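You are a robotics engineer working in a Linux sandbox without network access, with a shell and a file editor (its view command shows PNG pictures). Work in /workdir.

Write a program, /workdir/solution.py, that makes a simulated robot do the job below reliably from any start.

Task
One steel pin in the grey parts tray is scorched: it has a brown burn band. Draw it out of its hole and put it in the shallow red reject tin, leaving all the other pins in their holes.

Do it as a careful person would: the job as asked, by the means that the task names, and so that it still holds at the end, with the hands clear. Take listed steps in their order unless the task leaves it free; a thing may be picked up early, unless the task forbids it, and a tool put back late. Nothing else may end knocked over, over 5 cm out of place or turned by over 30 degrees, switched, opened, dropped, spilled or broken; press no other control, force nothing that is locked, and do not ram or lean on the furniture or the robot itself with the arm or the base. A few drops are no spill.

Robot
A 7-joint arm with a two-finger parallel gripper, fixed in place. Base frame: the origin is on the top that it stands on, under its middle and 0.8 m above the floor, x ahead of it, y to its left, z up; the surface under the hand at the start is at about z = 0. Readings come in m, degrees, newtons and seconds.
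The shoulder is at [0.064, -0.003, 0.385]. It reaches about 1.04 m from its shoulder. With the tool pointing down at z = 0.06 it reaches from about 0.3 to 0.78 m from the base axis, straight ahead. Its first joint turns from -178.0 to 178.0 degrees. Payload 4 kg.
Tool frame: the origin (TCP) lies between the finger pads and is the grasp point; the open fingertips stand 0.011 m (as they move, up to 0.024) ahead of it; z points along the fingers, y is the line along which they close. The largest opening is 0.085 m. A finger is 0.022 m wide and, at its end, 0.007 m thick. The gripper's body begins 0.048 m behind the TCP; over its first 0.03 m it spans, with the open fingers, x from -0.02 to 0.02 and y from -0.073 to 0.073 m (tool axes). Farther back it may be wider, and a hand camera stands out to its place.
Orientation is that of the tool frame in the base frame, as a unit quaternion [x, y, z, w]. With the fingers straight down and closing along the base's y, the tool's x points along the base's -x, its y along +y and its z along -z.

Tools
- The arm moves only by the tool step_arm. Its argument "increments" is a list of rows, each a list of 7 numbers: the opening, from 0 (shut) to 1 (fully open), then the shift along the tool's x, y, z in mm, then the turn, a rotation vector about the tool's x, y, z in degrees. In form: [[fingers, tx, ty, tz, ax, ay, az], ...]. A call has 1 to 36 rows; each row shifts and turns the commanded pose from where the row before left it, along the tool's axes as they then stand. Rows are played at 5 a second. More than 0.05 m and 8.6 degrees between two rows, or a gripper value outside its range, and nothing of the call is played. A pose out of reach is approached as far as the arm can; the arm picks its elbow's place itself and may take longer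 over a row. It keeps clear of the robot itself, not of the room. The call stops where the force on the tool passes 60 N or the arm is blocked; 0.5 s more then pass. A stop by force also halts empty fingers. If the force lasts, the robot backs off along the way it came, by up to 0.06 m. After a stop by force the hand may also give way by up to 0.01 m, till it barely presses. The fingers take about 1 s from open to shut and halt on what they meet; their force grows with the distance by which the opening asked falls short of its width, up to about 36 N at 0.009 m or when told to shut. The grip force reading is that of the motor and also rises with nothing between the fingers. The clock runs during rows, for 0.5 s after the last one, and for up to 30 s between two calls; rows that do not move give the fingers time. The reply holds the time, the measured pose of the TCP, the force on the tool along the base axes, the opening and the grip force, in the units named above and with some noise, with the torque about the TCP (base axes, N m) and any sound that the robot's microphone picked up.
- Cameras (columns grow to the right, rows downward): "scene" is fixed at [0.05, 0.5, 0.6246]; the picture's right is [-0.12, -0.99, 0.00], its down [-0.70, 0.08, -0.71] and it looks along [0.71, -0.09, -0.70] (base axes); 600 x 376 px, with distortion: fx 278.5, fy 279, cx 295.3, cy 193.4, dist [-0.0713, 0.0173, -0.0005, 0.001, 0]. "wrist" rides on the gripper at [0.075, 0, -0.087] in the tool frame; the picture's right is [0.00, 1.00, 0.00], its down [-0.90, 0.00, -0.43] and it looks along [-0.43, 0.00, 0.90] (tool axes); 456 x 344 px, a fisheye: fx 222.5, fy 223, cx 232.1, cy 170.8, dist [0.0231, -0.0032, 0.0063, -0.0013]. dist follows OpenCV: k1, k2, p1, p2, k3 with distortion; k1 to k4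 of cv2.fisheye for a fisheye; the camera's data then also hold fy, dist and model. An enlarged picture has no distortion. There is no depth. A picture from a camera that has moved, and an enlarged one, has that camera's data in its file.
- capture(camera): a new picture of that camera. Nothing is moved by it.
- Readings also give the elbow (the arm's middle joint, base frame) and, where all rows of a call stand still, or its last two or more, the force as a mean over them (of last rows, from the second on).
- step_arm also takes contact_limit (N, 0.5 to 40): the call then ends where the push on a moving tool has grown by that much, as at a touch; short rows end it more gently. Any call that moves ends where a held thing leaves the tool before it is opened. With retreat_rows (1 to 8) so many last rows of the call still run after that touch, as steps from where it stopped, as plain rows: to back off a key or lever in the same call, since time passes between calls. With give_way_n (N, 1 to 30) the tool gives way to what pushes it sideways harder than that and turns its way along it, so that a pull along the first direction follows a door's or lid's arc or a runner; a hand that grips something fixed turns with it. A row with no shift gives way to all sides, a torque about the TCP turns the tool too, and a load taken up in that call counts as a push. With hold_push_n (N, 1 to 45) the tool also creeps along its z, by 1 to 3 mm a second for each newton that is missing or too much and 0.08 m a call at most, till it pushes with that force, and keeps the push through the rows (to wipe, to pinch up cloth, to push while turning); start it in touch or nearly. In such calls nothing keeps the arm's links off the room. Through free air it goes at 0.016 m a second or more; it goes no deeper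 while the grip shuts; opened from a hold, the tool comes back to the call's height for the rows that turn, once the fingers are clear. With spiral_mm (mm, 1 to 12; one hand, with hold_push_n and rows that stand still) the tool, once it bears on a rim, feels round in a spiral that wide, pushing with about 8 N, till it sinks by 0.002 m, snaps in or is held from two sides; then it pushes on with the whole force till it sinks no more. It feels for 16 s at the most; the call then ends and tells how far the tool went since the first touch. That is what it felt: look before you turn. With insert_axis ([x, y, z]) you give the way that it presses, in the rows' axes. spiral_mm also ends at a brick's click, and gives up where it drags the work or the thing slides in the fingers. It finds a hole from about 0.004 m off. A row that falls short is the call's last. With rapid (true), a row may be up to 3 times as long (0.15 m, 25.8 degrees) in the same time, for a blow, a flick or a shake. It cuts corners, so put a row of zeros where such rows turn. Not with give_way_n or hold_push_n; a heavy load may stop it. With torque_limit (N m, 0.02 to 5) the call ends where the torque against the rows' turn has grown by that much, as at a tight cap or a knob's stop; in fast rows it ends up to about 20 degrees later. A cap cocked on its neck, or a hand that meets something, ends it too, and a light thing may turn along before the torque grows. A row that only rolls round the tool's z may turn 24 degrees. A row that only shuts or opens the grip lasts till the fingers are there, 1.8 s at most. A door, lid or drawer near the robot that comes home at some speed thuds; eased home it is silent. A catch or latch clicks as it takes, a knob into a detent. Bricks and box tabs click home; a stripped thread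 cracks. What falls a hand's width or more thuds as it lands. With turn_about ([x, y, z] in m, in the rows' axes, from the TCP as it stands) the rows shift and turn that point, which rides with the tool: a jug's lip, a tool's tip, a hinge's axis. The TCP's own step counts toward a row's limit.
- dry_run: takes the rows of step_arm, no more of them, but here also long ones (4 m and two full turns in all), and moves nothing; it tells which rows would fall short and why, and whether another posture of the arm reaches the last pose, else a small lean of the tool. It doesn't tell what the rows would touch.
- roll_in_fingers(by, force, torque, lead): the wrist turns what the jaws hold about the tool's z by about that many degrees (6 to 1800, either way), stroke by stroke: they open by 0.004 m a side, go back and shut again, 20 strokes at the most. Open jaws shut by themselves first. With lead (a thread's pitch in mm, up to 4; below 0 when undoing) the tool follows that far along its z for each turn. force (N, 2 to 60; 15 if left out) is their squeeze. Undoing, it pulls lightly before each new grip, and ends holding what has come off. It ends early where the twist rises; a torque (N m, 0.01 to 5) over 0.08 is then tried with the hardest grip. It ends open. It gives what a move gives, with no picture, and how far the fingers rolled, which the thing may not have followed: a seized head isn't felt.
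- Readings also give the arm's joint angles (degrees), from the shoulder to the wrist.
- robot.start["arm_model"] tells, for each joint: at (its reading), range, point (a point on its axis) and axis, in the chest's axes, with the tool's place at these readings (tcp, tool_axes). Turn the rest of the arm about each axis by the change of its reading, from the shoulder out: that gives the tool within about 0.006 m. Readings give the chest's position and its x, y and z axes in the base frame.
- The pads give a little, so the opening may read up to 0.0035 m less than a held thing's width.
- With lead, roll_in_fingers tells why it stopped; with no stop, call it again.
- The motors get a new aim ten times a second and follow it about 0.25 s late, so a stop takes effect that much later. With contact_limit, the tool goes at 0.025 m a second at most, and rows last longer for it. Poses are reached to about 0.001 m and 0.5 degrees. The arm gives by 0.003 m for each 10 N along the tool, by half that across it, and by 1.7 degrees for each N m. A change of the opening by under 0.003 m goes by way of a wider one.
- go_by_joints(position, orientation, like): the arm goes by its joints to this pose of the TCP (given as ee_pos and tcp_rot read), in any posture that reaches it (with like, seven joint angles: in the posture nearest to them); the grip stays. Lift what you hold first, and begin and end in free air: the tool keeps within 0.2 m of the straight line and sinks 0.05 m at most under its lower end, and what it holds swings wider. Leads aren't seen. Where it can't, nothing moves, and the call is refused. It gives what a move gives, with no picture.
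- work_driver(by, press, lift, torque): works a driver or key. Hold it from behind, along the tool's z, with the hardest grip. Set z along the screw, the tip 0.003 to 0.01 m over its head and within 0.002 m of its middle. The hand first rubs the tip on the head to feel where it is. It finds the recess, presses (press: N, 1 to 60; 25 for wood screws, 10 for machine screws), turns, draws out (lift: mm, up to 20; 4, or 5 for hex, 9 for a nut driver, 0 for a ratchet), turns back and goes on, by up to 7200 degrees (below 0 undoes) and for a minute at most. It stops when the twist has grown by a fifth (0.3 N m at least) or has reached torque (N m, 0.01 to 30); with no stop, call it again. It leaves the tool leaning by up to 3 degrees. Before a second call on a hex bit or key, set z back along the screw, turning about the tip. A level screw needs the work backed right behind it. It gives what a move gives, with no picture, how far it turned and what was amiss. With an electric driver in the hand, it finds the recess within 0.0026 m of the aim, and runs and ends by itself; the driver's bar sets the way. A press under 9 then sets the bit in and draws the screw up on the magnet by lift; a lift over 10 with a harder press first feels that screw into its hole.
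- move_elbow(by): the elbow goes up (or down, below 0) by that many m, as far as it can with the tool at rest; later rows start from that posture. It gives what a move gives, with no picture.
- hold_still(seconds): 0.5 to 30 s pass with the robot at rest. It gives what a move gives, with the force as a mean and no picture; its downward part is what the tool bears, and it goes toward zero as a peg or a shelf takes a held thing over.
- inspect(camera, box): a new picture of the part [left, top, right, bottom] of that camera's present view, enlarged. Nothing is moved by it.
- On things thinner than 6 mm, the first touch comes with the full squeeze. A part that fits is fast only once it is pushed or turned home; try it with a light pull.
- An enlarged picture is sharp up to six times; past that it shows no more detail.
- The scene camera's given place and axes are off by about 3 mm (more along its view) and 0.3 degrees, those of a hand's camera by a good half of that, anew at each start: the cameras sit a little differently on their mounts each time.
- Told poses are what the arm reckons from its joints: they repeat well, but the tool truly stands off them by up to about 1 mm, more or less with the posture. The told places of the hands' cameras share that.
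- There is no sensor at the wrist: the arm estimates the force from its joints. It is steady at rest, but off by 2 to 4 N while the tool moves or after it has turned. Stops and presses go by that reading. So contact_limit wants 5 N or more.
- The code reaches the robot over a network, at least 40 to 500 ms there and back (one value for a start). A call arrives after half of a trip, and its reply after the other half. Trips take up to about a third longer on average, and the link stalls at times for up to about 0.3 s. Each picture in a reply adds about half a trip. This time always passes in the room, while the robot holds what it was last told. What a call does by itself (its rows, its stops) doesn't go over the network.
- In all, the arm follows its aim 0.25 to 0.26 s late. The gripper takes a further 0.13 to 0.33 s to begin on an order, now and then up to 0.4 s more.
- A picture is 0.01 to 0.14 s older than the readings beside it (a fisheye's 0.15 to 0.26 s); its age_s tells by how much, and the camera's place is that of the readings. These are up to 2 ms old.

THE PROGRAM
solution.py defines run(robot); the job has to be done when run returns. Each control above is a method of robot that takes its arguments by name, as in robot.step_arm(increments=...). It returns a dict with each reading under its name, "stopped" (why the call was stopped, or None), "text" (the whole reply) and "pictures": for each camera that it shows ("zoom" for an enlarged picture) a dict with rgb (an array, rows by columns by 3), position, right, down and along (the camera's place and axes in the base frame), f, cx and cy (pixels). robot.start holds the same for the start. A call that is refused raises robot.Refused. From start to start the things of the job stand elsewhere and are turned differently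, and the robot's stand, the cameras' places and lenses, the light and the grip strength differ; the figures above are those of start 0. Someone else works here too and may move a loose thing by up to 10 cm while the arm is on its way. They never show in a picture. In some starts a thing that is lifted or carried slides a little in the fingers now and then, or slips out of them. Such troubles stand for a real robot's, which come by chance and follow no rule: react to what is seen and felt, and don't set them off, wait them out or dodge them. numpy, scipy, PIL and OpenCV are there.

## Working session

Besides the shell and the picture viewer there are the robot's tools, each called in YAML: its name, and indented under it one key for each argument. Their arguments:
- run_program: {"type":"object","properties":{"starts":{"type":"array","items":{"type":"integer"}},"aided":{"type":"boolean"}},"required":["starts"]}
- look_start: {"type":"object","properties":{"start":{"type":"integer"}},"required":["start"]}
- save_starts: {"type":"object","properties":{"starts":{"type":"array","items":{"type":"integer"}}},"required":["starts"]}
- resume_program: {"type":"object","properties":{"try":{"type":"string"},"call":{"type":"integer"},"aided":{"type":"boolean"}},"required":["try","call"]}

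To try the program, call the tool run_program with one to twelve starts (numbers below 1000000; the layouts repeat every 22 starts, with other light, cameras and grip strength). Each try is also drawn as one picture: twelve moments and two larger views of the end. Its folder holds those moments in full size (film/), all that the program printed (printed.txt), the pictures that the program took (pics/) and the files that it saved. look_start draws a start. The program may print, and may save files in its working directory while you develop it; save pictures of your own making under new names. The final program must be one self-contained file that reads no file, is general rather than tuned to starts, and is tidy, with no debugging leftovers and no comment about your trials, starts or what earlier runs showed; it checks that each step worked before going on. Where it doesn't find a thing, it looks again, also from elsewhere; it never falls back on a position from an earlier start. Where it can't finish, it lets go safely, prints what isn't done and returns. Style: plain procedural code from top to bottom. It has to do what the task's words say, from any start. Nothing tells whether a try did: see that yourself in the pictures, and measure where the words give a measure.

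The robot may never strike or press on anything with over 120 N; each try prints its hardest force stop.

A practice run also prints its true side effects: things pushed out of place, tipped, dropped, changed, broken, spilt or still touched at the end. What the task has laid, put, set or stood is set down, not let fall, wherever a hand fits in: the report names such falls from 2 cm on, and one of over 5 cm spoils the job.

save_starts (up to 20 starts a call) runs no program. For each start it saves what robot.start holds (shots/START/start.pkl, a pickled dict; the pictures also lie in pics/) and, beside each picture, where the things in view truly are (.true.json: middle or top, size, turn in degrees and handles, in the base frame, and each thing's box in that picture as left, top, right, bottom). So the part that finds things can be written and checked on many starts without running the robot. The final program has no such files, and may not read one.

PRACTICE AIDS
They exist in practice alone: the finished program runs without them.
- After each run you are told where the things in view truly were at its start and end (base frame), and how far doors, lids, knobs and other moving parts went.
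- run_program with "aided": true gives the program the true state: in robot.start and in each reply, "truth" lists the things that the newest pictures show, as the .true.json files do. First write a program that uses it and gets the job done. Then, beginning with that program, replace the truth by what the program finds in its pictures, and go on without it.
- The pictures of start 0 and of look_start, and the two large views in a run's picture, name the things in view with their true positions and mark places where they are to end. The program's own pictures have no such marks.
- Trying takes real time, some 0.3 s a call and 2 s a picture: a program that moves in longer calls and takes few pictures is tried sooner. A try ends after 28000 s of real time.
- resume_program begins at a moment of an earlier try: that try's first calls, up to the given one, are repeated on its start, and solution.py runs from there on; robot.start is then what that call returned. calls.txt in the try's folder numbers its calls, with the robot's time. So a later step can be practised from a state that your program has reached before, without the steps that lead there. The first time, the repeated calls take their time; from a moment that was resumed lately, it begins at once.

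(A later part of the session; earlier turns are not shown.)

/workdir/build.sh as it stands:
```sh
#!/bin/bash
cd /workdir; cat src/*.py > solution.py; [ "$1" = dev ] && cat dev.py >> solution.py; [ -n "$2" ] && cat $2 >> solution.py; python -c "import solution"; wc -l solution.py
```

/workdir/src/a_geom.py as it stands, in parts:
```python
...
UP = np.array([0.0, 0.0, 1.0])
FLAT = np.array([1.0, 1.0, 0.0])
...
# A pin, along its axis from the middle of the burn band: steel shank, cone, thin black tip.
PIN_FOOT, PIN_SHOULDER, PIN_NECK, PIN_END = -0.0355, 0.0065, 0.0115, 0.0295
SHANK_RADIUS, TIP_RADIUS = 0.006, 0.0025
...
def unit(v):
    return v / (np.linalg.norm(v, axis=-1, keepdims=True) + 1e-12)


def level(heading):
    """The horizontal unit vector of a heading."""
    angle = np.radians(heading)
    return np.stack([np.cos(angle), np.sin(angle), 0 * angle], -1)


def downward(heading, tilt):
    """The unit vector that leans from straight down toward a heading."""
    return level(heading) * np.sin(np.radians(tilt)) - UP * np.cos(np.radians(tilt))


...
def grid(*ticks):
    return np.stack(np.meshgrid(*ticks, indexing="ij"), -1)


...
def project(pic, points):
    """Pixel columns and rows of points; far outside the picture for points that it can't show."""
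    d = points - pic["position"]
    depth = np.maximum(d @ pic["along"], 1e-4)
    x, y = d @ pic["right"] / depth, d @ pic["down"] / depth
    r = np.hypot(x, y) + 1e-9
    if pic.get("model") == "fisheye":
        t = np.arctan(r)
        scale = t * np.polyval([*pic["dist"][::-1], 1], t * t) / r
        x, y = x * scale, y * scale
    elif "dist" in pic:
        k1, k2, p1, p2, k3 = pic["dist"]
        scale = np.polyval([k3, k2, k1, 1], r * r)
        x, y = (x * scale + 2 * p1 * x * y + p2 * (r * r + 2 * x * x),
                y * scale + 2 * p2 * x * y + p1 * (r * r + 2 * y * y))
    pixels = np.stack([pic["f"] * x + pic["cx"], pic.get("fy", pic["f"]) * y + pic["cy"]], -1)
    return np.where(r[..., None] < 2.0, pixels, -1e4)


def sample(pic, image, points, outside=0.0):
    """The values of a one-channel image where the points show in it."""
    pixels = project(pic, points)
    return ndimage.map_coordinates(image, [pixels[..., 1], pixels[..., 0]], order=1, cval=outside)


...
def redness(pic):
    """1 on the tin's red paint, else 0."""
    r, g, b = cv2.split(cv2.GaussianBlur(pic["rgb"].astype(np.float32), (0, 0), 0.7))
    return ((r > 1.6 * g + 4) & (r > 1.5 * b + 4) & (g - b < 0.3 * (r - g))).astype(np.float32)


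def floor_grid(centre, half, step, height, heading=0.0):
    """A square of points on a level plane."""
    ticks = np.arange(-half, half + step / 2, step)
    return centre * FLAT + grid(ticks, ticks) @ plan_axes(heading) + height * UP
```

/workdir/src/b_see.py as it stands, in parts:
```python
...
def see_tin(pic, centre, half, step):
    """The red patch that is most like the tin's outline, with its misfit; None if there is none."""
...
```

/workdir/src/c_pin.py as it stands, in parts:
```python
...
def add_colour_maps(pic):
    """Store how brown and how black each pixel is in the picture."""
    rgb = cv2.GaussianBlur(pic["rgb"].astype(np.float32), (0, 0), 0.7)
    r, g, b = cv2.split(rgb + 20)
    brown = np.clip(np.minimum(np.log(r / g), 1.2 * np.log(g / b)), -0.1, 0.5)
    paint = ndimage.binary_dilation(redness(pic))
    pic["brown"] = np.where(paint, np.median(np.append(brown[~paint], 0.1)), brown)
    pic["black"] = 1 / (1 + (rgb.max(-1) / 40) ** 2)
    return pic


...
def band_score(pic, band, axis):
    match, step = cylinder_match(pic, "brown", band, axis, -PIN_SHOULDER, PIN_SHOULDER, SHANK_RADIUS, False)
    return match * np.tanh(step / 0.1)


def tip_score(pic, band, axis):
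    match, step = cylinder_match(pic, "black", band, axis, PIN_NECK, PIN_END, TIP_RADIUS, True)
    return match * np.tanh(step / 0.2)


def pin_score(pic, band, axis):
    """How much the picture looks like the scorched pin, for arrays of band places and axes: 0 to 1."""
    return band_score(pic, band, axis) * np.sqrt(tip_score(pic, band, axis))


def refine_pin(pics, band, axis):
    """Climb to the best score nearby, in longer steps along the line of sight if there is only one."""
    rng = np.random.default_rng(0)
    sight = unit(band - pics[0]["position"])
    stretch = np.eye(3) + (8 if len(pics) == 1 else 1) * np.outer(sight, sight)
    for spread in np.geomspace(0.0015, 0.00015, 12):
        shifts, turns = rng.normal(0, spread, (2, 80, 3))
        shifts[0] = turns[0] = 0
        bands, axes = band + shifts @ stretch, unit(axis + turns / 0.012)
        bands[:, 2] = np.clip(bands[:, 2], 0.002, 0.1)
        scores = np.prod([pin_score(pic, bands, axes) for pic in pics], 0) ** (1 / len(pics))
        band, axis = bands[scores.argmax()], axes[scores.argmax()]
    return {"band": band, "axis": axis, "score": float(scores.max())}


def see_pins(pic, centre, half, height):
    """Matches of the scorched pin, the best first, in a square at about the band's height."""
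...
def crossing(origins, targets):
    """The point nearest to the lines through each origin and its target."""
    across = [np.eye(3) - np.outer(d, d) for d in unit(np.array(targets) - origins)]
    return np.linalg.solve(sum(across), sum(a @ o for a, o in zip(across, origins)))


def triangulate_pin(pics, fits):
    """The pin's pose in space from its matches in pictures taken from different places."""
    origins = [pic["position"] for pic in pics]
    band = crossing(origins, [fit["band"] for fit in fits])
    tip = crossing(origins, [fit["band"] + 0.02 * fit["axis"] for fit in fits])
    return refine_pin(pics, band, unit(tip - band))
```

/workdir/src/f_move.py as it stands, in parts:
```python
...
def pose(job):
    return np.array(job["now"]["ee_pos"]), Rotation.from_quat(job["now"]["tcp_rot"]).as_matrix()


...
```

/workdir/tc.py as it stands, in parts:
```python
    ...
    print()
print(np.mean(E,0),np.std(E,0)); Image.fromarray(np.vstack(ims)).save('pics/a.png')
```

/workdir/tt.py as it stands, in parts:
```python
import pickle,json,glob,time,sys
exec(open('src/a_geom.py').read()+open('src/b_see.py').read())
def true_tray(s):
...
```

```bash
cd /workdir && cut -c1-260 runs/009_start122/log.txt; grep -A8 plan_release runs/009_start1[01]*/log.txt | cut -c22-260
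```

```text
  #1 inspect {'camera': 'wrist', 'box': [128, 122, 340, 334]} [('sco', [0.614, -0.551, 0.056], -33.0, 0), ('rej', [0.592, -0.323, 0.018], 29.0, 0)]
< see_mount_error ([0.0001, 0.0016, 0.0017], 0.4964)
< see_tray {score=0.6858 centre=[0.556, -0.688, 0.0] heading=-89.0000}
< see_tray {score=0.5990 centre=[0.552, -0.664, 0.0] heading=-89.0000}
< see_tin {centre=[0.5953, -0.3269, 0.0] heading=29.1975 misfit=0.0014}
< see_tin {centre=[0.5912, -0.3251, 0.0] heading=28.4956 misfit=0.0039}
> travel (, [0.5535, -0.5447, 0.2104], R(h-89 lean26 bank0))
  #2 t=16.6 rows=36 lim=None [0.5472, -0.5329, 0.2194] R(h-103 lean24 bank6) j [-51, 58, -28, 59, 51, 60, 91] F [1.1, -2.8, 0.8] op 0.0852 0.1  
  #3 t=17.9 rows=2 lim=None [0.5534, -0.5453, 0.2106] R(h-89 lean26 bank-0) j [-51, 60, -29, 57, 54, 60, 104] F [2.0, -4.7, -0.8] op 0.0852 0.0  
< travel None
  #4 capture {'camera': 'wrist'} [('sco', [0.614, -0.551, 0.056], -33.0, 0), ('rej', [0.592, -0.323, 0.018], 29.0, 0)]
< see_tray {score=0.6634 centre=[0.552, -0.664, 0.0] heading=-89.0000}
> find_pin ()
> travel (, [0.5537, -0.5575, 0.2101], R(h-89 lean26 bank0))
  #5 t=23.1 rows=1 lim=None [0.5529, -0.5576, 0.2099] R(h-89 lean26 bank0) j [-52, 61, -29, 54, 54, 60, 106] F [1.0, -2.9, 0.1] op 0.0852 0.0  
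< travel None
  #6 capture {'camera': 'wrist'} [('sco', [0.614, -0.551, 0.056], -33.0, 0), ('rej', [0.592, -0.323, 0.018], 29.0, 0)]
< see_pins ({band=[0.6187, -0.5586, 0.0335] axis=[0.539, -0.8422, -0.0095] score=0.4632}, {band=[0.6006, -0.7537, 0.0622] axis=[-0.9818, -0.1871, 0.0339] score=0.2198}, {band=[0.5448, -0.7113, 0.0695] axis=[-0.9806, -0.1915, -0.0425] score=0.2106})
  #7 inspect {'camera': 'wrist', 'box': [249, 28, 336, 115]} [('sco', [0.614, -0.551, 0.056], -33.0, 0), ('rej', [0.592, -0.323, 0.018], 29.0, 0)]
< see_pins ({band=[0.6318, -0.5776, 0.0047] axis=[0.1351, -0.2268, 0.9645] score=0.5869}, {band=[0.6033, -0.5593, 0.0611] axis=[0.8487, -0.4509, -0.2762] score=0.0255}, {band=[0.641, -0.5475, 0.0357] axis=[-0.2054, 0.9051, 0.3723] score=0.0193})
> travel (, [0.6315, -0.5684, 0.0983], R(h-89 lean26 bank0))
  #8 t=27.4 rows=6 lim=None [0.6313, -0.568, 0.1109] R(h-89 lean26 bank-0) j [-42, 80, -27, 27, 53, 64, 112] F [1.0, -5.1, 0.3] op 0.0852 0.2  
  #9 t=28.5 rows=1 lim=None [0.631, -0.5684, 0.1089] R(h-89 lean26 bank0) j [-42, 80, -27, 28, 53, 64, 112] F [1.6, -4.2, 1.1] op 0.0852 0.1  
< travel None
  #10 inspect {'camera': 'wrist', 'box': [169, 50, 298, 179]} [('sco', [0.614, -0.551, 0.056], -33.0, 0), ('rej', [0.592, -0.323, 0.018], 29.0, 0)]
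< see_pins ({band=[0.6128, -0.5716, 0.0343] axis=[-0.124, -0.563, 0.8171] score=0.6310}, {band=[0.6567, -0.5806, 0.0461] axis=[0.8297, -0.4441, -0.3383] score=0.1627}, {band=[0.6428, -0.6178, 0.0021] axis=[0.6355, 0.3826, 0.6706] score=0.0751})
< triangulate_pin {band=[0.6166, -0.5569, 0.0534] axis=[-0.032, 0.1928, 0.9807] score=0.3469}
> travel (, [0.5289, -0.5883, 0.2167], R(h131 lean-9 bank0))
  #11 t=30.8 rows=1 lim=None [0.6313, -0.569, 0.1189] R(h-89 lean26 bank0) j [-42, 79, -27, 27, 52, 64, 112] F [0.8, -2.8, -0.5] op 0.0852 0.0  
  #12 t=35.9 rows=21 lim=None [0.529, -0.5885, 0.2176] R(h131 lean-8 bank0) j [-56, 71, -28, 23, 27, 80, -4] F [0.5, -5.7, 2.2] op 0.0852 0.2  
< travel None
  #13 capture {'camera': 'wrist'} [('sco', [0.614, -0.551, 0.056], -33.0, 0), ('rej', [0.592, -0.323, 0.018], 29.0, 0)]
< see_pins ({band=[0.4131, -0.6375, 0.0202] axis=[0.1499, -0.987, -0.0572] score=0.2967}, {band=[0.5956, -0.4048, 0.0401] axis=[-0.4757, 0.8003, -0.3651] score=0.2929}, {band=[0.4088, -0.6823, 0.0111] axis=[0.237, -0.97, 0.0539] score=0.2715})
  #14 inspect {'camera': 'wrist', 'box': [281, 143, 347, 210]} [('sco', [0.614, -0.551, 0.056], -33.0, 0), ('rej', [0.592, -0.323, 0.018], 29.0, 0)]
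< see_pins ({band=[0.4128, -0.6589, 0.0225] axis=[-0.0672, 0.9963, -0.0534] score=0.2617}, {band=[0.4157, -0.638, 0.0283] axis=[-0.1604, 0.9705, -0.1802] score=0.2451}, {band=[0.4211, -0.6168, 0.0385] axis=[-0.0199, -0.9981, -0.0584] score=0.2239})
  #15 inspect {'camera': 'wrist', 'box': [90, 184, 152, 246]} [('sco', [0.614, -0.551, 0.056], -33.0, 0), ('rej', [0.592, -0.323, 0.018], 29.0, 0)]
< see_pins ({band=[0.5961, -0.3883, 0.0191] axis=[-0.5611, 0.7942, -0.2335] score=0.2592}, {band=[0.6174, -0.3893, 0.0395] axis=[0.4923, -0.3807, 0.7828] score=0.0876}, {band=[0.5908, -0.3795, 0.0312] axis=[-0.4532, -0.7335, 0.5065] score=0.0224})
  #16 inspect {'camera': 'wrist', 'box': [302, 123, 366, 187]} [('sco', [0.614, -0.551, 0.056], -33.0, 0), ('rej', [0.592, -0.323, 0.018], 29.0, 0)]
< see_pins ({band=[0.4186, -0.6795, 0.0319] axis=[0.0516, 0.9814, -0.1851] score=0.2527}, {band=[0.4148, -0.7021, 0.0239] axis=[-0.0066, 0.9761, -0.2172] score=0.2229}, {band=[0.4155, -0.6585, 0.0265] axis=[0.0952, -0.9942, 0.0505] score=0.2180})
> travel (, [0.5896, -0.517, 0.1826], R(h71 lean-35 bank-0))
  #17 t=43.5 rows=13 lim=None [0.5895, -0.5161, 0.1827] R(h71 lean-35 bank-0) j [-30, 67, 2, 44, 36, 66, -93] F [0.8, -3.1, 2.6] op 0.0852 0.1  
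< travel None
  #18 capture {'camera': 'wrist'} [('sco', [0.614, -0.551, 0.056], -33.0, 0), ('rej', [0.592, -0.323, 0.018], 29.0, 0)]
< see_pins ({band=[0.4346, -0.5599, 0.0053] axis=[0.2248, -0.9744, -0.0066] score=0.2405}, {band=[0.4579, -0.6121, 0.0529] axis=[-0.6736, 0.251, 0.6952] score=0.2150}, {band=[0.4581, -0.6302, 0.0568] axis=[-0.4276, 0.3464, 0.8349] score=0.2078})
> travel (, [0.5479, -0.4285, 0.2101], R(h-89 lean26 bank0))
  #19 t=51.1 rows=27 lim=None [0.548, -0.4283, 0.2104] R(h-89 lean26 bank-0) j [-50, 53, -36, 77, 63, 60, 84] F [2.3, -3.4, -0.4] op 0.0852 0.0  
< travel None
  #20 capture {'camera': 'wrist'} [('sco', [0.614, -0.551, 0.056], -33.0, 0), ('rej', [0.592, -0.323, 0.018], 29.0, 0)]
< see_pins ({band=[0.6249, -0.5848, 0.0279] axis=[0.0934, -0.3342, 0.9379] score=0.5917}, {band=[0.5685, -0.6139, 0.0792] axis=[-0.9795, 0.0284, -0.1994] score=0.2013}, {band=[0.569, -0.6228, 0.0773] axis=[-0.9503, -0.3114, -0.0019] score=0.1620})
  #21 inspect {'camera': 'wrist', 'box': [249, 129, 311, 192]} [('sco', [0.614, -0.551, 0.056], -33.0, 0), ('rej', [0.592, -0.323, 0.018], 29.0, 0)]
< see_pins ({band=[0.6235, -0.5772, 0.0355] axis=[0.1077, -0.2894, 0.9511] score=0.7076}, {band=[0.6026, -0.5806, 0.0226] axis=[0.7834, 0.6213, 0.016] score=0.0863}, {band=[0.6051, -0.6074, 0.0275] axis=[-0.5211, -0.8529, -0.0322] score=0.0546})
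> travel (, [0.6235, -0.5557, 0.1179], R(h-89 lean26 bank-0))
  #22 t=55.4 rows=7 lim=None [0.625, -0.5549, 0.1177] R(h-89 lean26 bank-0) j [-44, 78, -34, 33, 61, 65, 108] F [1.0, -3.3, 2.2] op 0.0852 0.1  
< travel None
  #23 inspect {'camera': 'wrist', 'box': [164, 77, 299, 212]} [('sco', [0.614, -0.551, 0.056], -33.0, 0), ('rej', [0.592, -0.323, 0.018], 29.0, 0)]
< see_pins ({band=[0.614, -0.5769, 0.0315] axis=[-0.0722, -0.3941, 0.9162] score=0.6571}, {band=[0.6335, -0.5793, 0.0667] axis=[-0.7804, -0.5493, -0.2988] score=0.1504}, {band=[0.6332, -0.5794, 0.0509] axis=[0.9557, 0.2728, 0.1104] score=0.0932})
< triangulate_pin {band=[0.6158, -0.5525, 0.0602] axis=[0.0082, 0.0582, 0.9983] score=0.6051}
< find_pin {band=[0.6158, -0.5525, 0.0602] axis=[0.0082, 0.0582, 0.9983] score=0.6051}
> pick_pin (, {band=[0.6158, -0.5525, 0.0602] axis=[0.0082, 0.0582, 0.9983] score=0.6051})
< stands_in_hole True
< plan_grip ([0.6156, -0.5422, 0.068], R(h-89 lean35 bank0))
  #24 t=61.1 rows=3 lim=None [0.6244, -0.5559, 0.1178] R(h-89 lean26 bank-0) j [-45, 78, -34, 34, 61, 64, 107] F [0.2, -3.2, 1.8] op 0.0208 0.0  
> travel (, [0.6152, -0.5193, 0.1007], R(h-89 lean35 bank0))
  #25 t=62.2 rows=1 lim=None [0.6242, -0.5558, 0.1224] R(h-89 lean26 bank-0) j [-45, 77, -34, 34, 61, 65, 107] F [-0.2, -4.1, -1.2] op 0.0208 0.0  
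  #26 t=63.6 rows=2 lim=None [0.6152, -0.5191, 0.1227] R(h-89 lean35 bank0) j [-43, 70, -28, 56, 72, 56, 84] F [0.9, -3.6, 0.1] op 0.0208 0.1  
  #27 t=65.4 rows=1 lim=None [0.6151, -0.5194, 0.1003] R(h-89 lean35 bank-0) j [-42, 72, -27, 55, 72, 55, 84] F [0.6, -3.7, -0.3] op 0.0208 0.0  
< travel None
  #28 inspect {'camera': 'wrist', 'box': [175, 127, 292, 244]} [('sco', [0.614, -0.551, 0.056], -33.0, 0), ('rej', [0.592, -0.323, 0.018], 29.0, 0)]
< see_pins ({band=[0.6156, -0.5648, 0.0536] axis=[-0.0083, 0.0025, 1.0] score=0.6837})
  #29 t=67.9 rows=1 lim=8 [0.6149, -0.5198, 0.1015] R(h-89 lean35 bank-0) j [-42, 72, -27, 55, 72, 55, 84] F [0.7, 2.1, -0.5] op 0.0208 0.1  
  #30 t=71.0 rows=11 lim=8 [0.6151, -0.5415, 0.0669] R(h-89 lean35 bank0) j [-43, 77, -26, 51, 72, 53, 86] F [-1.4, -0.3, 0.4] op 0.0208 0.1  
  #31 t=73.0 rows=3 lim=None [0.6148, -0.5416, 0.0674] R(h-89 lean35 bank0) j [-42, 76, -25, 51, 72, 52, 85] F [-1.7, -1.4, 0.0] op 0.0116 30.9  
  #32 t=75.7 rows=9 lim=15 [0.6157, -0.5428, 0.1024] R(h-89 lean35 bank-0) j [-43, 74, -28, 50, 71, 56, 88] F [0.6, 0.6, 0.4] op 0.0116 30.6  
> travel (, [0.6147, -0.4828, 0.1024], R(h-89 lean35 bank0))
  #33 t=77.7 rows=5 lim=None [0.6151, -0.4825, 0.1031] R(h-89 lean35 bank0) j [-40, 69, -26, 62, 73, 55, 78] F [0.6, 0.6, -1.1] op 0.0116 31.7  
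< travel None
< pick_pin True
> lay_pin ()
> find_tin ()
> travel (, [0.5443, -0.4256, 0.1254], R(h-119 lean-35 bank-0))
  #34 t=81.4 rows=14 lim=None [0.5443, -0.4247, 0.1239] R(h-119 lean-35 bank0) j [-68, 84, -60, 33, 26, 86, 104] F [-3.7, -2.9, 0.8] op 0.0116 30.5  
< travel None
  #35 capture {'camera': 'wrist'} [('sco', [0.548, -0.418, 0.111], -41.0, 71), ('rej', [0.592, -0.323, 0.018], 29.0, 0)]
< see_tin {centre=[0.5923, -0.3261, 0.0] heading=29.2488 misfit=0.0010}
< find_tin <pic>
< plan_release ([0.5931, -0.3207, 0.0331], R(h141 lean-35 bank0))
> travel (, [0.5931, -0.3207, 0.0331], R(h141 lean-35 bank0))
  #36 t=90.0 rows=21 lim=None [0.5932, -0.3215, 0.0907] R(h141 lean-35 bank0) j [-22, 53, 9, 106, -3, -13, -11] F [-3.2, -1.0, 0.2] op 0.0116 31.1  
  #37 t=91.2 rows=1 lim=None [0.5926, -0.3203, 0.0808] R(h141 lean-35 bank-0) j [-23, 54, 8, 106, -2, -15, -11] F [-3.3, -1.6, 0.8] op 0.0116 31.0  
< travel None
  #38 capture {'camera': 'wrist'} [('sco', [0.599, -0.325, 0.067], -141.0, 71), ('rej', [0.592, -0.323, 0.018], 29.0, 0)]
< tin_in_place True
  #39 t=95.2 rows=13 lim=6 [0.5939, -0.3211, 0.0417] R(h141 lean-35 bank0) j [-22, 60, 9, 105, -4, -19, -11] F [-1.7, -0.4, -1.3] op 0.0116 30.7 STOP stopped in row 13: the force on the tool changed by as much as was asked; the commanded pose now lies on the r
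  #40 t=96.3 rows=1 lim=None [0.5928, -0.3212, 0.0422] R(h141 lean-35 bank0) j [-22, 60, 9, 105, -4, -19, -11] F [0.5, 0.6, -3.2] op 0.0116 30.6  
  #41 t=98.2 rows=3 lim=None [0.5933, -0.3212, 0.0426] R(h141 lean-35 bank0) j [-22, 60, 9, 105, -4, -19, -11] F [-1.2, 1.0, -2.2] op 0.0208 0.0  
  #42 t=100.6 rows=8 lim=None [0.5936, -0.3214, 0.1017] R(h141 lean-35 bank0) j [-22, 52, 10, 107, -3, -13, -10] F [1.3, -0.6, -0.8] op 0.0208 0.1  
< lay_pin None
  #43 t=103.1 rows=3 lim=None [0.594, -0.3211, 0.1018] R(h141 lean-35 bank0) j [-21, 52, 10, 107, -3, -13, -10] F [1.1, 0.4, 0.4] op 0.0852 0.1  
> find_tin ()
> travel (, [0.5453, -0.4266, 0.1254], R(h-119 lean-35 bank-0))
  #44 t=108.9 rows=21 lim=None [0.5454, -0.428, 0.125] R(h-119 lean-35 bank-0) j [-67, 85, -60, 31, 27, 88, 104] F [-0.2, 0.3, -0.2] op 0.0852 0.1  
< travel None
  #45 capture {'camera': 'wrist'} [('sco', [0.598, -0.325, 0.01], -129.0, 90), ('rej', [0.592, -0.323, 0.018], 29.0, 0)]
< see_tin {centre=[0.5923, -0.3262, 0.0] heading=29.3578 misfit=0.0018}
< find_tin <pic>
> find_pin ()
> travel (, [0.5907, -0.3103, 0.1841], R(h-79 lean9 bank0))
  #46 t=113.5 rows=12 lim=None [0.5907, -0.3092, 0.1837] R(h-79 lean9 bank0) j [-49, 59, -49, 72, 54, 66, 96] F [-0.4, 2.4, -0.5] op 0.0852 0.0  
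< travel None
  #47 capture {'camera': 'wrist'} [('sco', [0.598, -0.325, 0.01], -129.0, 90), ('rej', [0.592, -0.323, 0.018], 29.0, 0)]
< see_pins ({band=[0.5969, -0.3252, 0.002] axis=[-0.7721, 0.6337, 0.0483] score=0.7236}, {band=[0.4013, -0.3067, 0.0538] axis=[0.3085, 0.2807, 0.9089] score=0.1661}, {band=[0.382, -0.2439, 0.0316] axis=[0.3213, 0.0634, 0.9448] score=0.1509})
  #48 inspect {'camera': 'wrist', 'box': [195, 82, 275, 163]} [('sco', [0.598, -0.325, 0.01], -129.0, 90), ('rej', [0.592, -0.323, 0.018], 29.0, 0)]
< see_pins ({band=[0.5973, -0.3266, 0.0029] axis=[-0.7575, 0.645, 0.101] score=0.7912}, {band=[0.6075, -0.3082, 0.0029] axis=[-0.889, -0.2157, 0.4039] score=0.0277}, {band=[0.6167, -0.3296, 0.0283] axis=[-0.233, 0.9629, -0.1363] score=0.0197})
> travel (, [0.5554, -0.3816, 0.0957], R(h-79 lean9 bank0))
  #49 t=117.1 rows=5 lim=None [0.5545, -0.3817, 0.0955] R(h-79 lean9 bank-0) j [-56, 67, -46, 73, 59, 58, 100] F [1.5, 0.7, -0.8] op 0.0852 0.1  
< travel None
  #50 inspect {'camera': 'wrist', 'box': [234, 26, 368, 161]} [('sco', [0.598, -0.325, 0.01], -129.0, 90), ('rej', [0.592, -0.323, 0.018], 29.0, 0)]
< see_pins ({band=[0.6005, -0.3246, 0.002] axis=[-0.7922, 0.5968, -0.1276] score=0.7952}, {band=[0.6361, -0.3259, 0.0047] axis=[-0.6295, 0.1099, 0.7692] score=0.0885}, {band=[0.6265, -0.3438, 0.002] axis=[0.1439, 0.9794, 0.1414] score=0.0400})
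< triangulate_pin {band=[0.5973, -0.3237, 0.0111] axis=[-0.7883, 0.6138, -0.0442] score=0.7700}
< find_pin {band=[0.5973, -0.3237, 0.0111] axis=[-0.7883, 0.6138, -0.0442] score=0.7700}
< lies_in_tin True
  #51 t=119.5 rows=3 lim=None [0.554, -0.3811, 0.16] R(h-79 lean9 bank-0) j [-57, 62, -49, 71, 56, 64, 103] F [-0.3, -0.2, -1.0] op 0.0852 0.1  
cpu 24.201995323000002
.txt:< plan_release ([0.58, -0.3339, 0.0352], R(h170 lean-35 bank0))
.txt-> travel (, [0.58, -0.3339, 0.0352], R(h170 lean-35 bank0))
.txt-  #23 t=53.9 rows=15 lim=None [0.5802, -0.3345, 0.0883] R(h170 lean-35 bank-0) j [-59, 58, -27, 103, -8, -6, 48] F [0.2, 0.0, -1.0] op 0.0117 42.6  
.txt-  #24 t=54.7 rows=1 lim=None [0.5805, -0.3329, 0.0829] R(h170 lean-35 bank0) j [-59, 59, -27, 103, -8, -7, 48] F [0.2, 0.2, 0.3] op 0.0117 43.0  
.txt-< travel None
.txt-  #25 capture {'camera': 'wrist'} [('sco', [0.59, -0.334, 0.074], -112.0, 71), ('rej', [0.592, -0.323, 0.018], 29.0, 0)]
.txt-< tin_in_place True
.txt-  #26 t=58.1 rows=13 lim=6 [0.58, -0.3349, 0.0333] R(h171 lean-35 bank-0) j [-60, 66, -27, 101, -5, -11, 49] F [0.5, 0.5, -1.6] op 0.0117 43.0  
.txt-  #27 t=58.9 rows=1 lim=None [0.5803, -0.3352, 0.0348] R(h171 lean-35 bank-0) j [-60, 66, -27, 101, -5, -11, 49] F [0.1, 0.7, -2.1] op 0.0117 42.6  

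.txt:< plan_release ([0.6026, -0.3181, 0.0344], R(h-170 lean-35 bank0))
.txt-> travel (, [0.6026, -0.3181, 0.0344], R(h-170 lean-35 bank0))
.txt-  #25 t=67.4 rows=11 lim=None [0.6024, -0.3189, 0.0848] R(h-170 lean-35 bank0) j [-63, 63, -32, 92, -10, 11, 71] F [-1.1, -0.6, 0.3] op 0.0116 30.1  
.txt-  #26 t=68.5 rows=1 lim=None [0.6031, -0.3167, 0.0825] R(h-169 lean-35 bank0) j [-63, 63, -32, 93, -10, 10, 71] F [0.2, 0.0, -0.1] op 0.0116 29.6  
.txt-< travel None
.txt-  #27 capture {'camera': 'wrist'} [('sco', [0.625, -0.313, 0.069], -96.0, 63), ('rej', [0.607, -0.304, 0.018], -67.0, 0)]
.txt-< tin_in_place True
.txt-  #28 t=72.7 rows=13 lim=6 [0.602, -0.3197, 0.0348] R(h-170 lean-35 bank-0) j [-64, 70, -33, 91, -8, 7, 74] F [-1.7, -0.5, 3.8] op 0.0116 29.8  
.txt-  #29 t=73.8 rows=1 lim=None [0.6021, -0.3196, 0.0349] R(h-170 lean-35 bank-0) j [-64, 70, -33, 91, -8, 7, 73] F [-0.9, -0.8, 1.9] op 0.0116 29.6  
```

View /workdir/runs/009_start100/film.png

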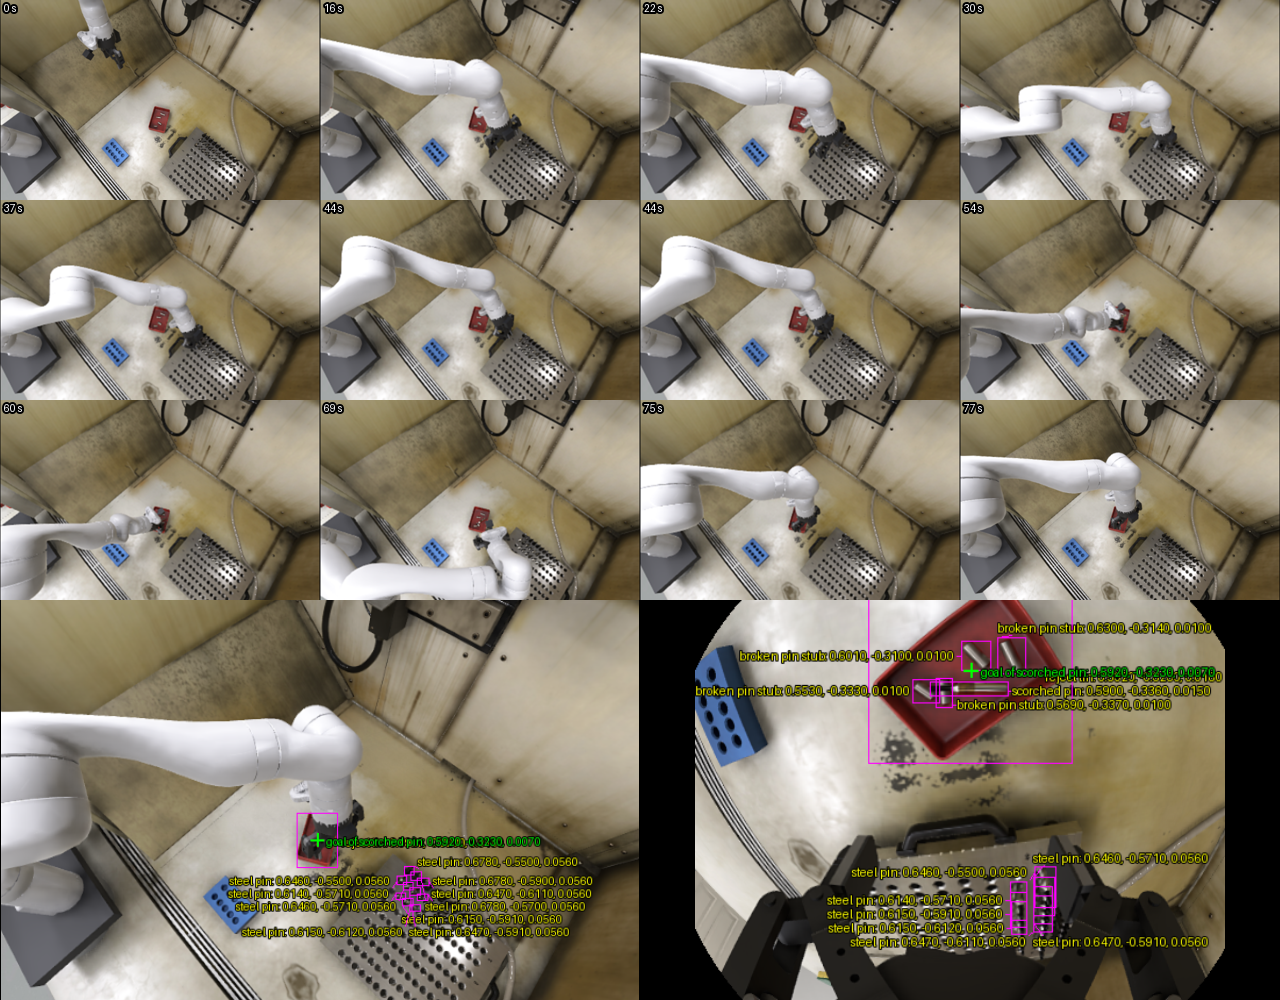

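```bash
cd /workdir && cat > lib.py <<'E'
import glob,time,pickle,sys,json,re
from PIL import Image
exec(''.join(open(f).read() for f in sorted(glob.glob('src/*.py'))))
def load(run): return pickle.load(open(glob.glob(f'runs/{run}/out.pkl')[-1],'rb'))
def rpose(v): return pose({'now':v['r']})
def true(v,name): return [t for t in v['truth'] if t['name'].startswith(name)]
def draw(p,r,text='',size=300,half=0.04):
    uv=project(p,r['band'][None])[0]; w=half*p['f']/np.linalg.norm(r['band']-p['position']); k=size/2/w
    M=np.array([[k,0,size/2-k*uv[0]],[0,k,size/2-k*uv[1]]])
    im=cv2.warpAffine(p['rgb'],M,(size,size),flags=cv2.INTER_CUBIC)
    s=unit(np.cross(r['axis'],r['band']-p['position']))
    pr=[(PIN_FOOT,.006),(-.0065,.006),(-.0065,-.006),(-.0065,.006),(.0065,.006),(.0115,.0025),(.0295,.0025)]
    pts=np.array([r['band']+t*r['axis']+q*s for t,q in pr]+[r['band']+t*r['axis']-q*s for t,q in pr[::-1]])
    cv2.polylines(im,[np.int32((project(p,pts)-uv)*k+size/2)],True,(0,255,0),1)
    cv2.putText(im,text,(3,14),0,0.45,(0,255,255),1)
    return im
def sheet(ims,nc,size=300):
    ims=[cv2.resize(i if i.ndim==3 else np.uint8(np.clip(i,0,1)*255)[...,None].repeat(3,2),(size,size)) for i in ims]
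    ims+=[0*ims[0]]*(-len(ims)%nc)
    Image.fromarray(np.vstack([np.hstack(ims[i:i+nc]) for i in range(0,len(ims),nc)])).save('pics/a.png')
def topview(p,pts): return np.stack([sample(p,p['rgb'][...,c],pts) for c in range(3)],-1)
def keys_before(run,what):
    L=open(glob.glob(f'runs/{run}/log.txt')[-1]).read().split('\n'); out=[]; k=None
    for l in L:
        m=re.match(r'  #(\d+) (capture|inspect)',l)
        if m: k=f'{int(m[1]):02d}'
        if l.startswith(what): out.append(k)
    return out
E
cat > t.py <<'E'
from lib import *
ims=[]
for run in ('009_start100','009_start111','009_start122'):
    o=load(run); v=o[keys_before(run,'< plan_release')[0]]; p=v['pic']; tin=see_tin(p,np.array(true(v,'rej')[0]['centre']),0.3,0.001)
    fl=floor_grid(tin['centre'],0.075,0.0005,0.009,tin['heading'])
    ims+=[p['rgb'][:300,82:382],topview(p,fl),sample(p,redness(p),fl),p['rgb'][160:280,172:292]]
o=load('009_start122'); P=np.array([0.614,-0.551,0.0585]); pics=[add_colour_maps(o[k]['pic']) for k in('07','10')]
fits=[see_pins(p,P,0.03,0.0585)[0] for p in pics]; r=triangulate_pin(pics,fits); print(fits,r)
ims+=[draw(p,f) for p,f in zip(pics,fits)]+[draw(p,r) for p in pics]
sheet(ims,4)
E
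python t.py
```

```text
[{'band': array([ 0.63057155, -0.57830607,  0.00365876]), 'axis': array([ 0.16802553, -0.28570063,  0.94347367]), 'score': 0.5730677232368062}, {'band': array([ 0.61147137, -0.56917021,  0.03351116]), 'axis': array([-0.15070509, -0.86831634,  0.47256185]), 'score': 0.5529964919651105}] {'band': array([ 0.61456941, -0.55645238,  0.05291228]), 'axis': array([-0.01541183,  0.141878  ,  0.98976417]), 'score': 0.3357606480954158}
```

View /workdir/pics/a.png

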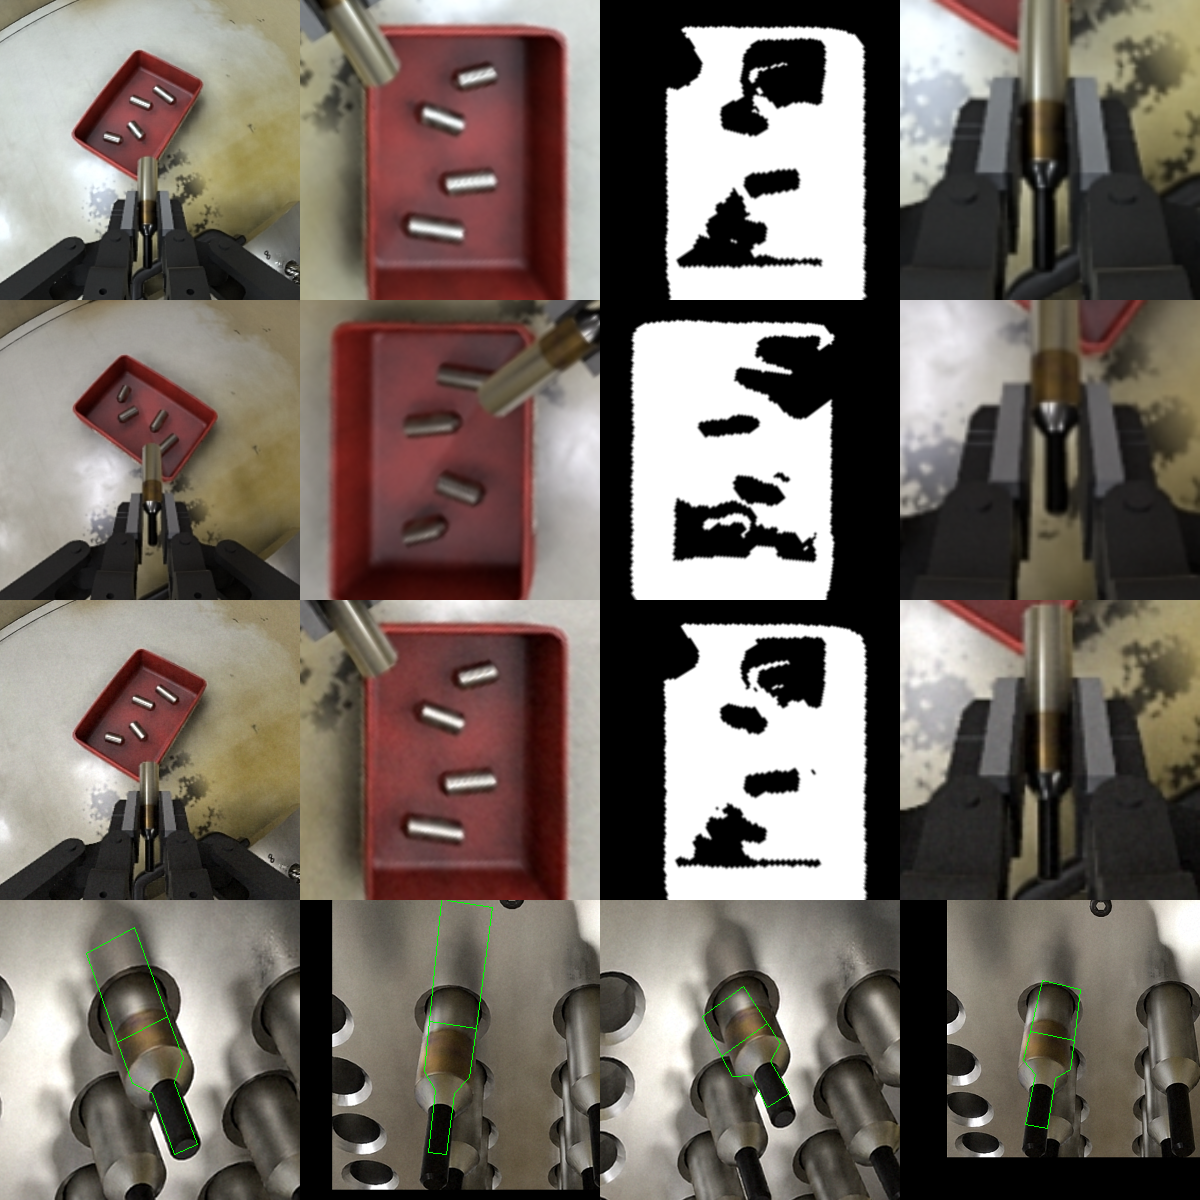

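```bash
cd /workdir && python - <<'E'
import re
def sub(f,a,b):
    s=open(f).read(); assert a in s,(f,a); open(f,'w').write(s.replace(a,b))
def subfn(f,name,new):
    s=open(f).read(); m=re.search(r'^def '+name+r'\(.*?(?=^def |\Z)',s,re.S|re.M); assert m,name
    open(f,'w').write(s[:m.start()]+(new.strip('\n')+'\n\n\n' if new else '')+s[m.end():])
open('ed.py','w').write('''import re
def sub(f,a,b):
    s=open(f).read(); assert a in s,(f,a); open(f,'w').write(s.replace(a,b))
def subfn(f,name,new):
    s=open(f).read(); m=re.search(r'^def '+name+r'\\(.*?(?=^def |\\Z)',s,re.S|re.M); assert m,name
    open(f,'w').write(s[:m.start()]+(new.strip('\\n')+'\\n\\n\\n' if new else '')+s[m.end():])
''')
subfn('src/c_pin.py','refine_pin','''
def refine_pin(pics, band, axis, depth_spread):
    """Close in on the best score nearby: draw poses, keep the best of them, and draw again round those."""
    rng = np.random.default_rng(0)
    sight = np.tile(unit(band - pics[0]["position"]), 2)
    ends = np.hstack([band, band + PIN_TIP * axis]) + rng.normal(0, 0.0015, (200, 6))
    ends += rng.normal(0, depth_spread, (200, 1)) * sight + rng.normal(0, 0.003, (200, 1)) * sight * np.repeat([1, 0], 3)
    for _ in range(8):
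        axes = unit(ends[:, 3:] - ends[:, :3])
        bands = ends[:, 3:] - PIN_TIP * axes
        scores = np.prod([pin_score(pic, bands, axes) for pic in pics], 0) ** (1 / len(pics))
        best = np.hstack([bands, ends[:, 3:]])[np.argsort(-scores)[:16]]
        ends = np.vstack([best, rng.multivariate_normal(best[:5].mean(0), np.cov(best.T) + 1e-8 * np.eye(6), 100)])
    return {"band": bands[scores.argmax()], "axis": axes[scores.argmax()], "score": float(scores.max())}
''')
subfn('src/c_pin.py','see_pins','''
def see_pins(pic, points):
    """Matches of the scorched pin, the best first, on a millimetre grid of places where its band may be."""
    brown = sample(pic, pic["brown"], points, outside=float(np.median(pic["brown"])))
    blob = cv2.GaussianBlur(brown, (0, 0), 3.5) - cv2.GaussianBlur(brown, (0, 0), 9)
    peaks = blob == ndimage.maximum_filter(blob, 9)
    spots = points[peaks][np.argsort(-blob[peaks])[:20]]
    axes = np.array([-downward(heading, tilt) for tilt, count in ((0, 1), (20, 16), (40, 29), (65, 40), (90, 45))
                     for heading in np.linspace(0, 360, count, endpoint=False)])
    scores = np.array([pin_score(pic, spot, axes) for spot in spots])
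    fits = [dict(refine_pin([pic], spots[i], axes[scores[i].argmax()], 0.012), spot=spots[i])
            for i in np.argsort(-scores.max(1))[:3]]
    return sorted(fits, key=lambda fit: -fit["score"])


def see_pin_near(pic, place, half):
    return see_pins(pic, floor_grid(place, half, 0.001, place[2]))[0]
''')
subfn('src/c_pin.py','triangulate_pin','''
def triangulate_pin(pics, fits):
    """The pin's pose in space from its matches in pictures taken from different places."""
    origins = [pic["position"] for pic in pics]
    band = crossing(origins, [fit["band"] for fit in fits])
    tip = crossing(origins, [fit["band"] + PIN_TIP * fit["axis"] for fit in fits])
    return refine_pin(pics, tip - PIN_TIP * unit(tip - band), unit(tip - band), 0.003)
''')
sub('src/a_geom.py','PIN_FOOT, PIN_SHOULDER, PIN_NECK, PIN_END = -0.0355, 0.0065, 0.0115, 0.0295','PIN_FOOT, PIN_SHOULDER, PIN_NECK, PIN_TIP, PIN_END = -0.0355, 0.0065, 0.0115, 0.0205, 0.0295')
E
cat > tp.py <<'E'
from lib import *
t0=time.time(); S={}; E=[]
fs=sorted(glob.glob('runs/00[568]_*/out.pkl'))
for f in fs:
    o=pickle.load(open(f,'rb')); F={}
    for k,v in o.items():
        if k in('at','lift','back','tin','tin2','down','losts') or k.startswith(('held','lost')): continue
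        if len(sys.argv)>1 and not k.startswith(sys.argv[1]): continue
        T=true(v,'scor')
        if not T: continue
        P=np.array(T[0]['centre']); p=add_colour_maps(v['pic'])
        z=0.055 if P[2]>0.04 else 0.015; pts=floor_grid(P,0.2,0.001,z)
        r=see_pins(p,pts)[0]; F[k]=(p,r,P,T[0]['tilt'])
        e=np.linalg.norm(np.cross(unit(r['band']-p['position']),P-p['position']))
        uv=project(p,P[None])[0]; q=dict(p); q['brown']=p['brown'].copy(); rad=int(0.013*p['f']/np.linalg.norm(P-p['position'])*1.3)
        cv2.circle(q['brown'],(int(uv[0]),int(uv[1])),rad,float(np.median(p['brown'])),-1)
        S.setdefault(k.rstrip('0123')+('k' if k[-1].isdigit() else ''),[]).append((round(r['score']*100)*(1 if e<0.009 else -1),round(see_pins(q,pts)[0]['score']*100)))
    for a,b in[('overz','near')]+[(f'farz{i}',f'midz{i}') for i in range(4)]:
        if a in F and b in F:
            r=triangulate_pin([F[a][0],F[b][0]],[F[a][1],F[b][1]]); h=1 if F[a][2][1]>0 else -89
            e=r['band']-0.003*r['axis']-F[a][2]
            E.append(f"[{r['score']*100:.0f} {e@level(h)*1e3:.0f} {e@level(h+90)*1e3:.0f} {e[2]*1e3:.0f} t{np.degrees(np.arccos(r['axis'][2])):.0f}/{F[a][3]}]")
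for k,v in S.items(): print(k,[a for a,b in v],'clutter',sorted(b for a,b in v)[-3:])
print(' '.join(E),time.time()-t0)
E
python t.py 2>&1 | tail -1 >/dev/null; sed -i 's/see_pins(p,P,0.03,0.0585)\[0\]/see_pin_near(p,P,0.03)/' t.py; python t.py; python tp.py; sed -i 's/paint = ndimage.binary_dilation(redness(pic))/paint = redness(pic) > 0/' src/c_pin.py; python tp.py end
```

```text
[{'band': array([ 0.61682484, -0.55674621,  0.03721882]), 'axis': array([ 0.52642364, -0.84868072, -0.051178  ]), 'score': 0.4340925703086419, 'spot': array([ 0.612 , -0.548 ,  0.0585])}, {'band': array([ 0.6105842 , -0.57499796,  0.02726682]), 'axis': array([-0.16264298, -0.83749689,  0.52167635]), 'score': 0.5584085164864643, 'spot': array([ 0.615 , -0.549 ,  0.0585])}] {'band': array([ 0.61482332, -0.55653773,  0.05349528]), 'axis': array([-0.02670327,  0.18264285,  0.98281663]), 'score': 0.3477403865916733}
over [55, 55, 62, 60, 51, 56, 45, 51, 45, 54, 48, 52, 61, 48, 49, 48, 46, 48, 54, 57] clutter [23, 23, 25]
overz [54, 55, 66, 67, 58, 57, 55, 54, 54, 65, 52, 54, 68, 52, 60, 54, 56, 55, 56, 54] clutter [23, 27, 27]
near [68, 73, 64, 67, 71, 75, 70, 70, 70, 64, 72, 70, 71, 73, 73, 72, 72, 72, 71, 72] clutter [18, 21, 21]
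pre [67, 74, 64, 68, 71, 75, 70, 71, 72, 64, 72, 69, 71, 75, 74, 71, 74, 72, 72, 71] clutter [21, 21, 26]
end [36, 65, 50, 58, 65, 51, 29, 54, 51, 60, 58] clutter [22, 25, 26]
endz [47, 65, 60, 56, 21, 54, 53, 62, 73, 71, 63] clutter [17, 17, 24]
extra [39] clutter [16]
fark [66, 57, 34, 56, 59, 67, 49, 60, 63, 62, -27, 43, 60, 66] clutter [27, 28, 30]
farzk [66, 67, 61, 74, 66, 69, 73, 56, 57, 62, 17, 60, 68, 83] clutter [18, 20, 21]
midk [72, 51, 33, 68, 56, 67, 64, 67, 60, 36, -14, 50, 57, 80] clutter [20, 22, 23]
midzk [66, 55, 46, 75, 57, 69, 70, 66, 71, 61, -6, 41, 53, 85] clutter [18, 19, 20]
prek [15, 77, 85, 51, 75, 71, 56, 69, 74, 40, 58, 68, 75, 54] clutter [19, 25, 28]
[60 3 1 2 t1/0] [62 -1 2 1 t1/0] [58 2 1 -1 t1/0] [61 3 1 -3 t1/0] [65 4 -0 -3 t1/0] [65 0 1 0 t3/0] [65 1 -1 -3 t0/0] [59 -1 0 -3 t1/0] [64 4 -3 -4 t0/0] [57 1 1 1 t1/0] [63 1 -1 -3 t1/0] [63 0 -1 0 t2/0] [64 1 -1 -1 t0/0] [66 -0 -0 0 t89/90] [63 2 1 -1 t1/0] [59 1 0 -0 t1/0] [54 2 -0 -0 t2/0] [65 3 -1 -3 t1/0] [70 -2 -2 4 t91/90] [63 -0 1 -1 t1/0] [62 -1 1 -0 t0/0] [82 -2 1 1 t91/90] [63 -1 -1 1 t1/0] [71 0 0 -2 t90/90] [60 1 -1 -2 t90/90] [61 -1 -1 1 t86/90] [60 -1 -0 0 t91/90] [63 -0 -1 1 t2/0] [6 -8 -1 16 t39/90] [61 -0 -0 0 t0/0] [57 1 -0 -3 t56/47] [64 1 -2 -0 t0/0] [63 1 -2 0 t1/0] [83 -0 -2 3 t88/90] 177.37971544265747
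end [44, 71, 63, 69, 72, 64, 28, 65, 66, 72, 63] clutter [25, 26, 27]
endz [53, 70, 67, 61, 21, 61, 58, 68, 80, 75, 68] clutter [19, 20, 25]
 22.241984367370605
```

```bash
cd /workdir && cat > t.py <<'E'
from lib import *
ims=[];b=[];c=[]
for run,k in(('009_start122','07'),('009_start122','10'),('006_start15','end'),('008_start1','pre0'),('005_start14','end')):
    v=load(run)[k]; P=np.array(true(v,'scor')[0]['centre']); p=add_colour_maps(v['pic'])
    r=see_pin_near(p,P*FLAT+(0.055 if P[2]>0.04 else 0.015)*UP,0.03)
    if run.endswith('122'):
        B=P+0.0025*UP+grid(*[np.arange(-6,7)*0.001]*3).reshape(-1,3); s=pin_score(p,B,UP); print(s.max(),B[s.argmax()]-P,band_score(p,B[s.argmax()],UP),tip_score(p,B[s.argmax()],UP))
        r=dict(band=B[s.argmax()],axis=UP,score=s.max())
    else: print(r,band_score(p,r['band'],r['axis']),tip_score(p,r['band'],r['axis']))
    ims.append(draw(p,r,f"{run} {r['score']:.2f}"))
    b.append(draw(dict(p,rgb=np.uint8(np.clip((p['brown']+0.1)/0.6,0,1)*255)[...,None].repeat(3,2)),r))
    c.append(draw(dict(p,rgb=np.uint8(p['black']*255)[...,None].repeat(3,2)),r))
sheet(ims+b+c,5)
E
python t.py
```

```text
0.5538698374567639 [ 0.002  -0.005  -0.0035] 0.593802148932948 0.8700253366758915
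0.13677070793364907 [ 0.     -0.003  -0.0035] 0.20533208172936848 0.4436827758066204
{'band': array([ 0.68811971, -0.31150691,  0.00661304]), 'axis': array([ 0.1319161 ,  0.91583788, -0.37926129]), 'score': 0.27915945600821496, 'spot': array([ 0.686, -0.311,  0.015])} 0.5430082938217807 0.26429671227044393
{'band': array([ 0.64419443, -0.45629479,  0.00604247]), 'axis': array([-0.72191859, -0.23244087,  0.6517705 ]), 'score': 0.15328287013691755, 'spot': array([ 0.649, -0.453,  0.015])} 0.4167751173073819 0.135264453634217
{'band': array([0.24590116, 0.4986624 , 0.01620152]), 'axis': array([-0.37713729, -0.92066976, -0.10067105]), 'score': 0.4412667070488631, 'spot': array([0.243, 0.499, 0.015])} 0.5205843645358089 0.7184889333161695
```

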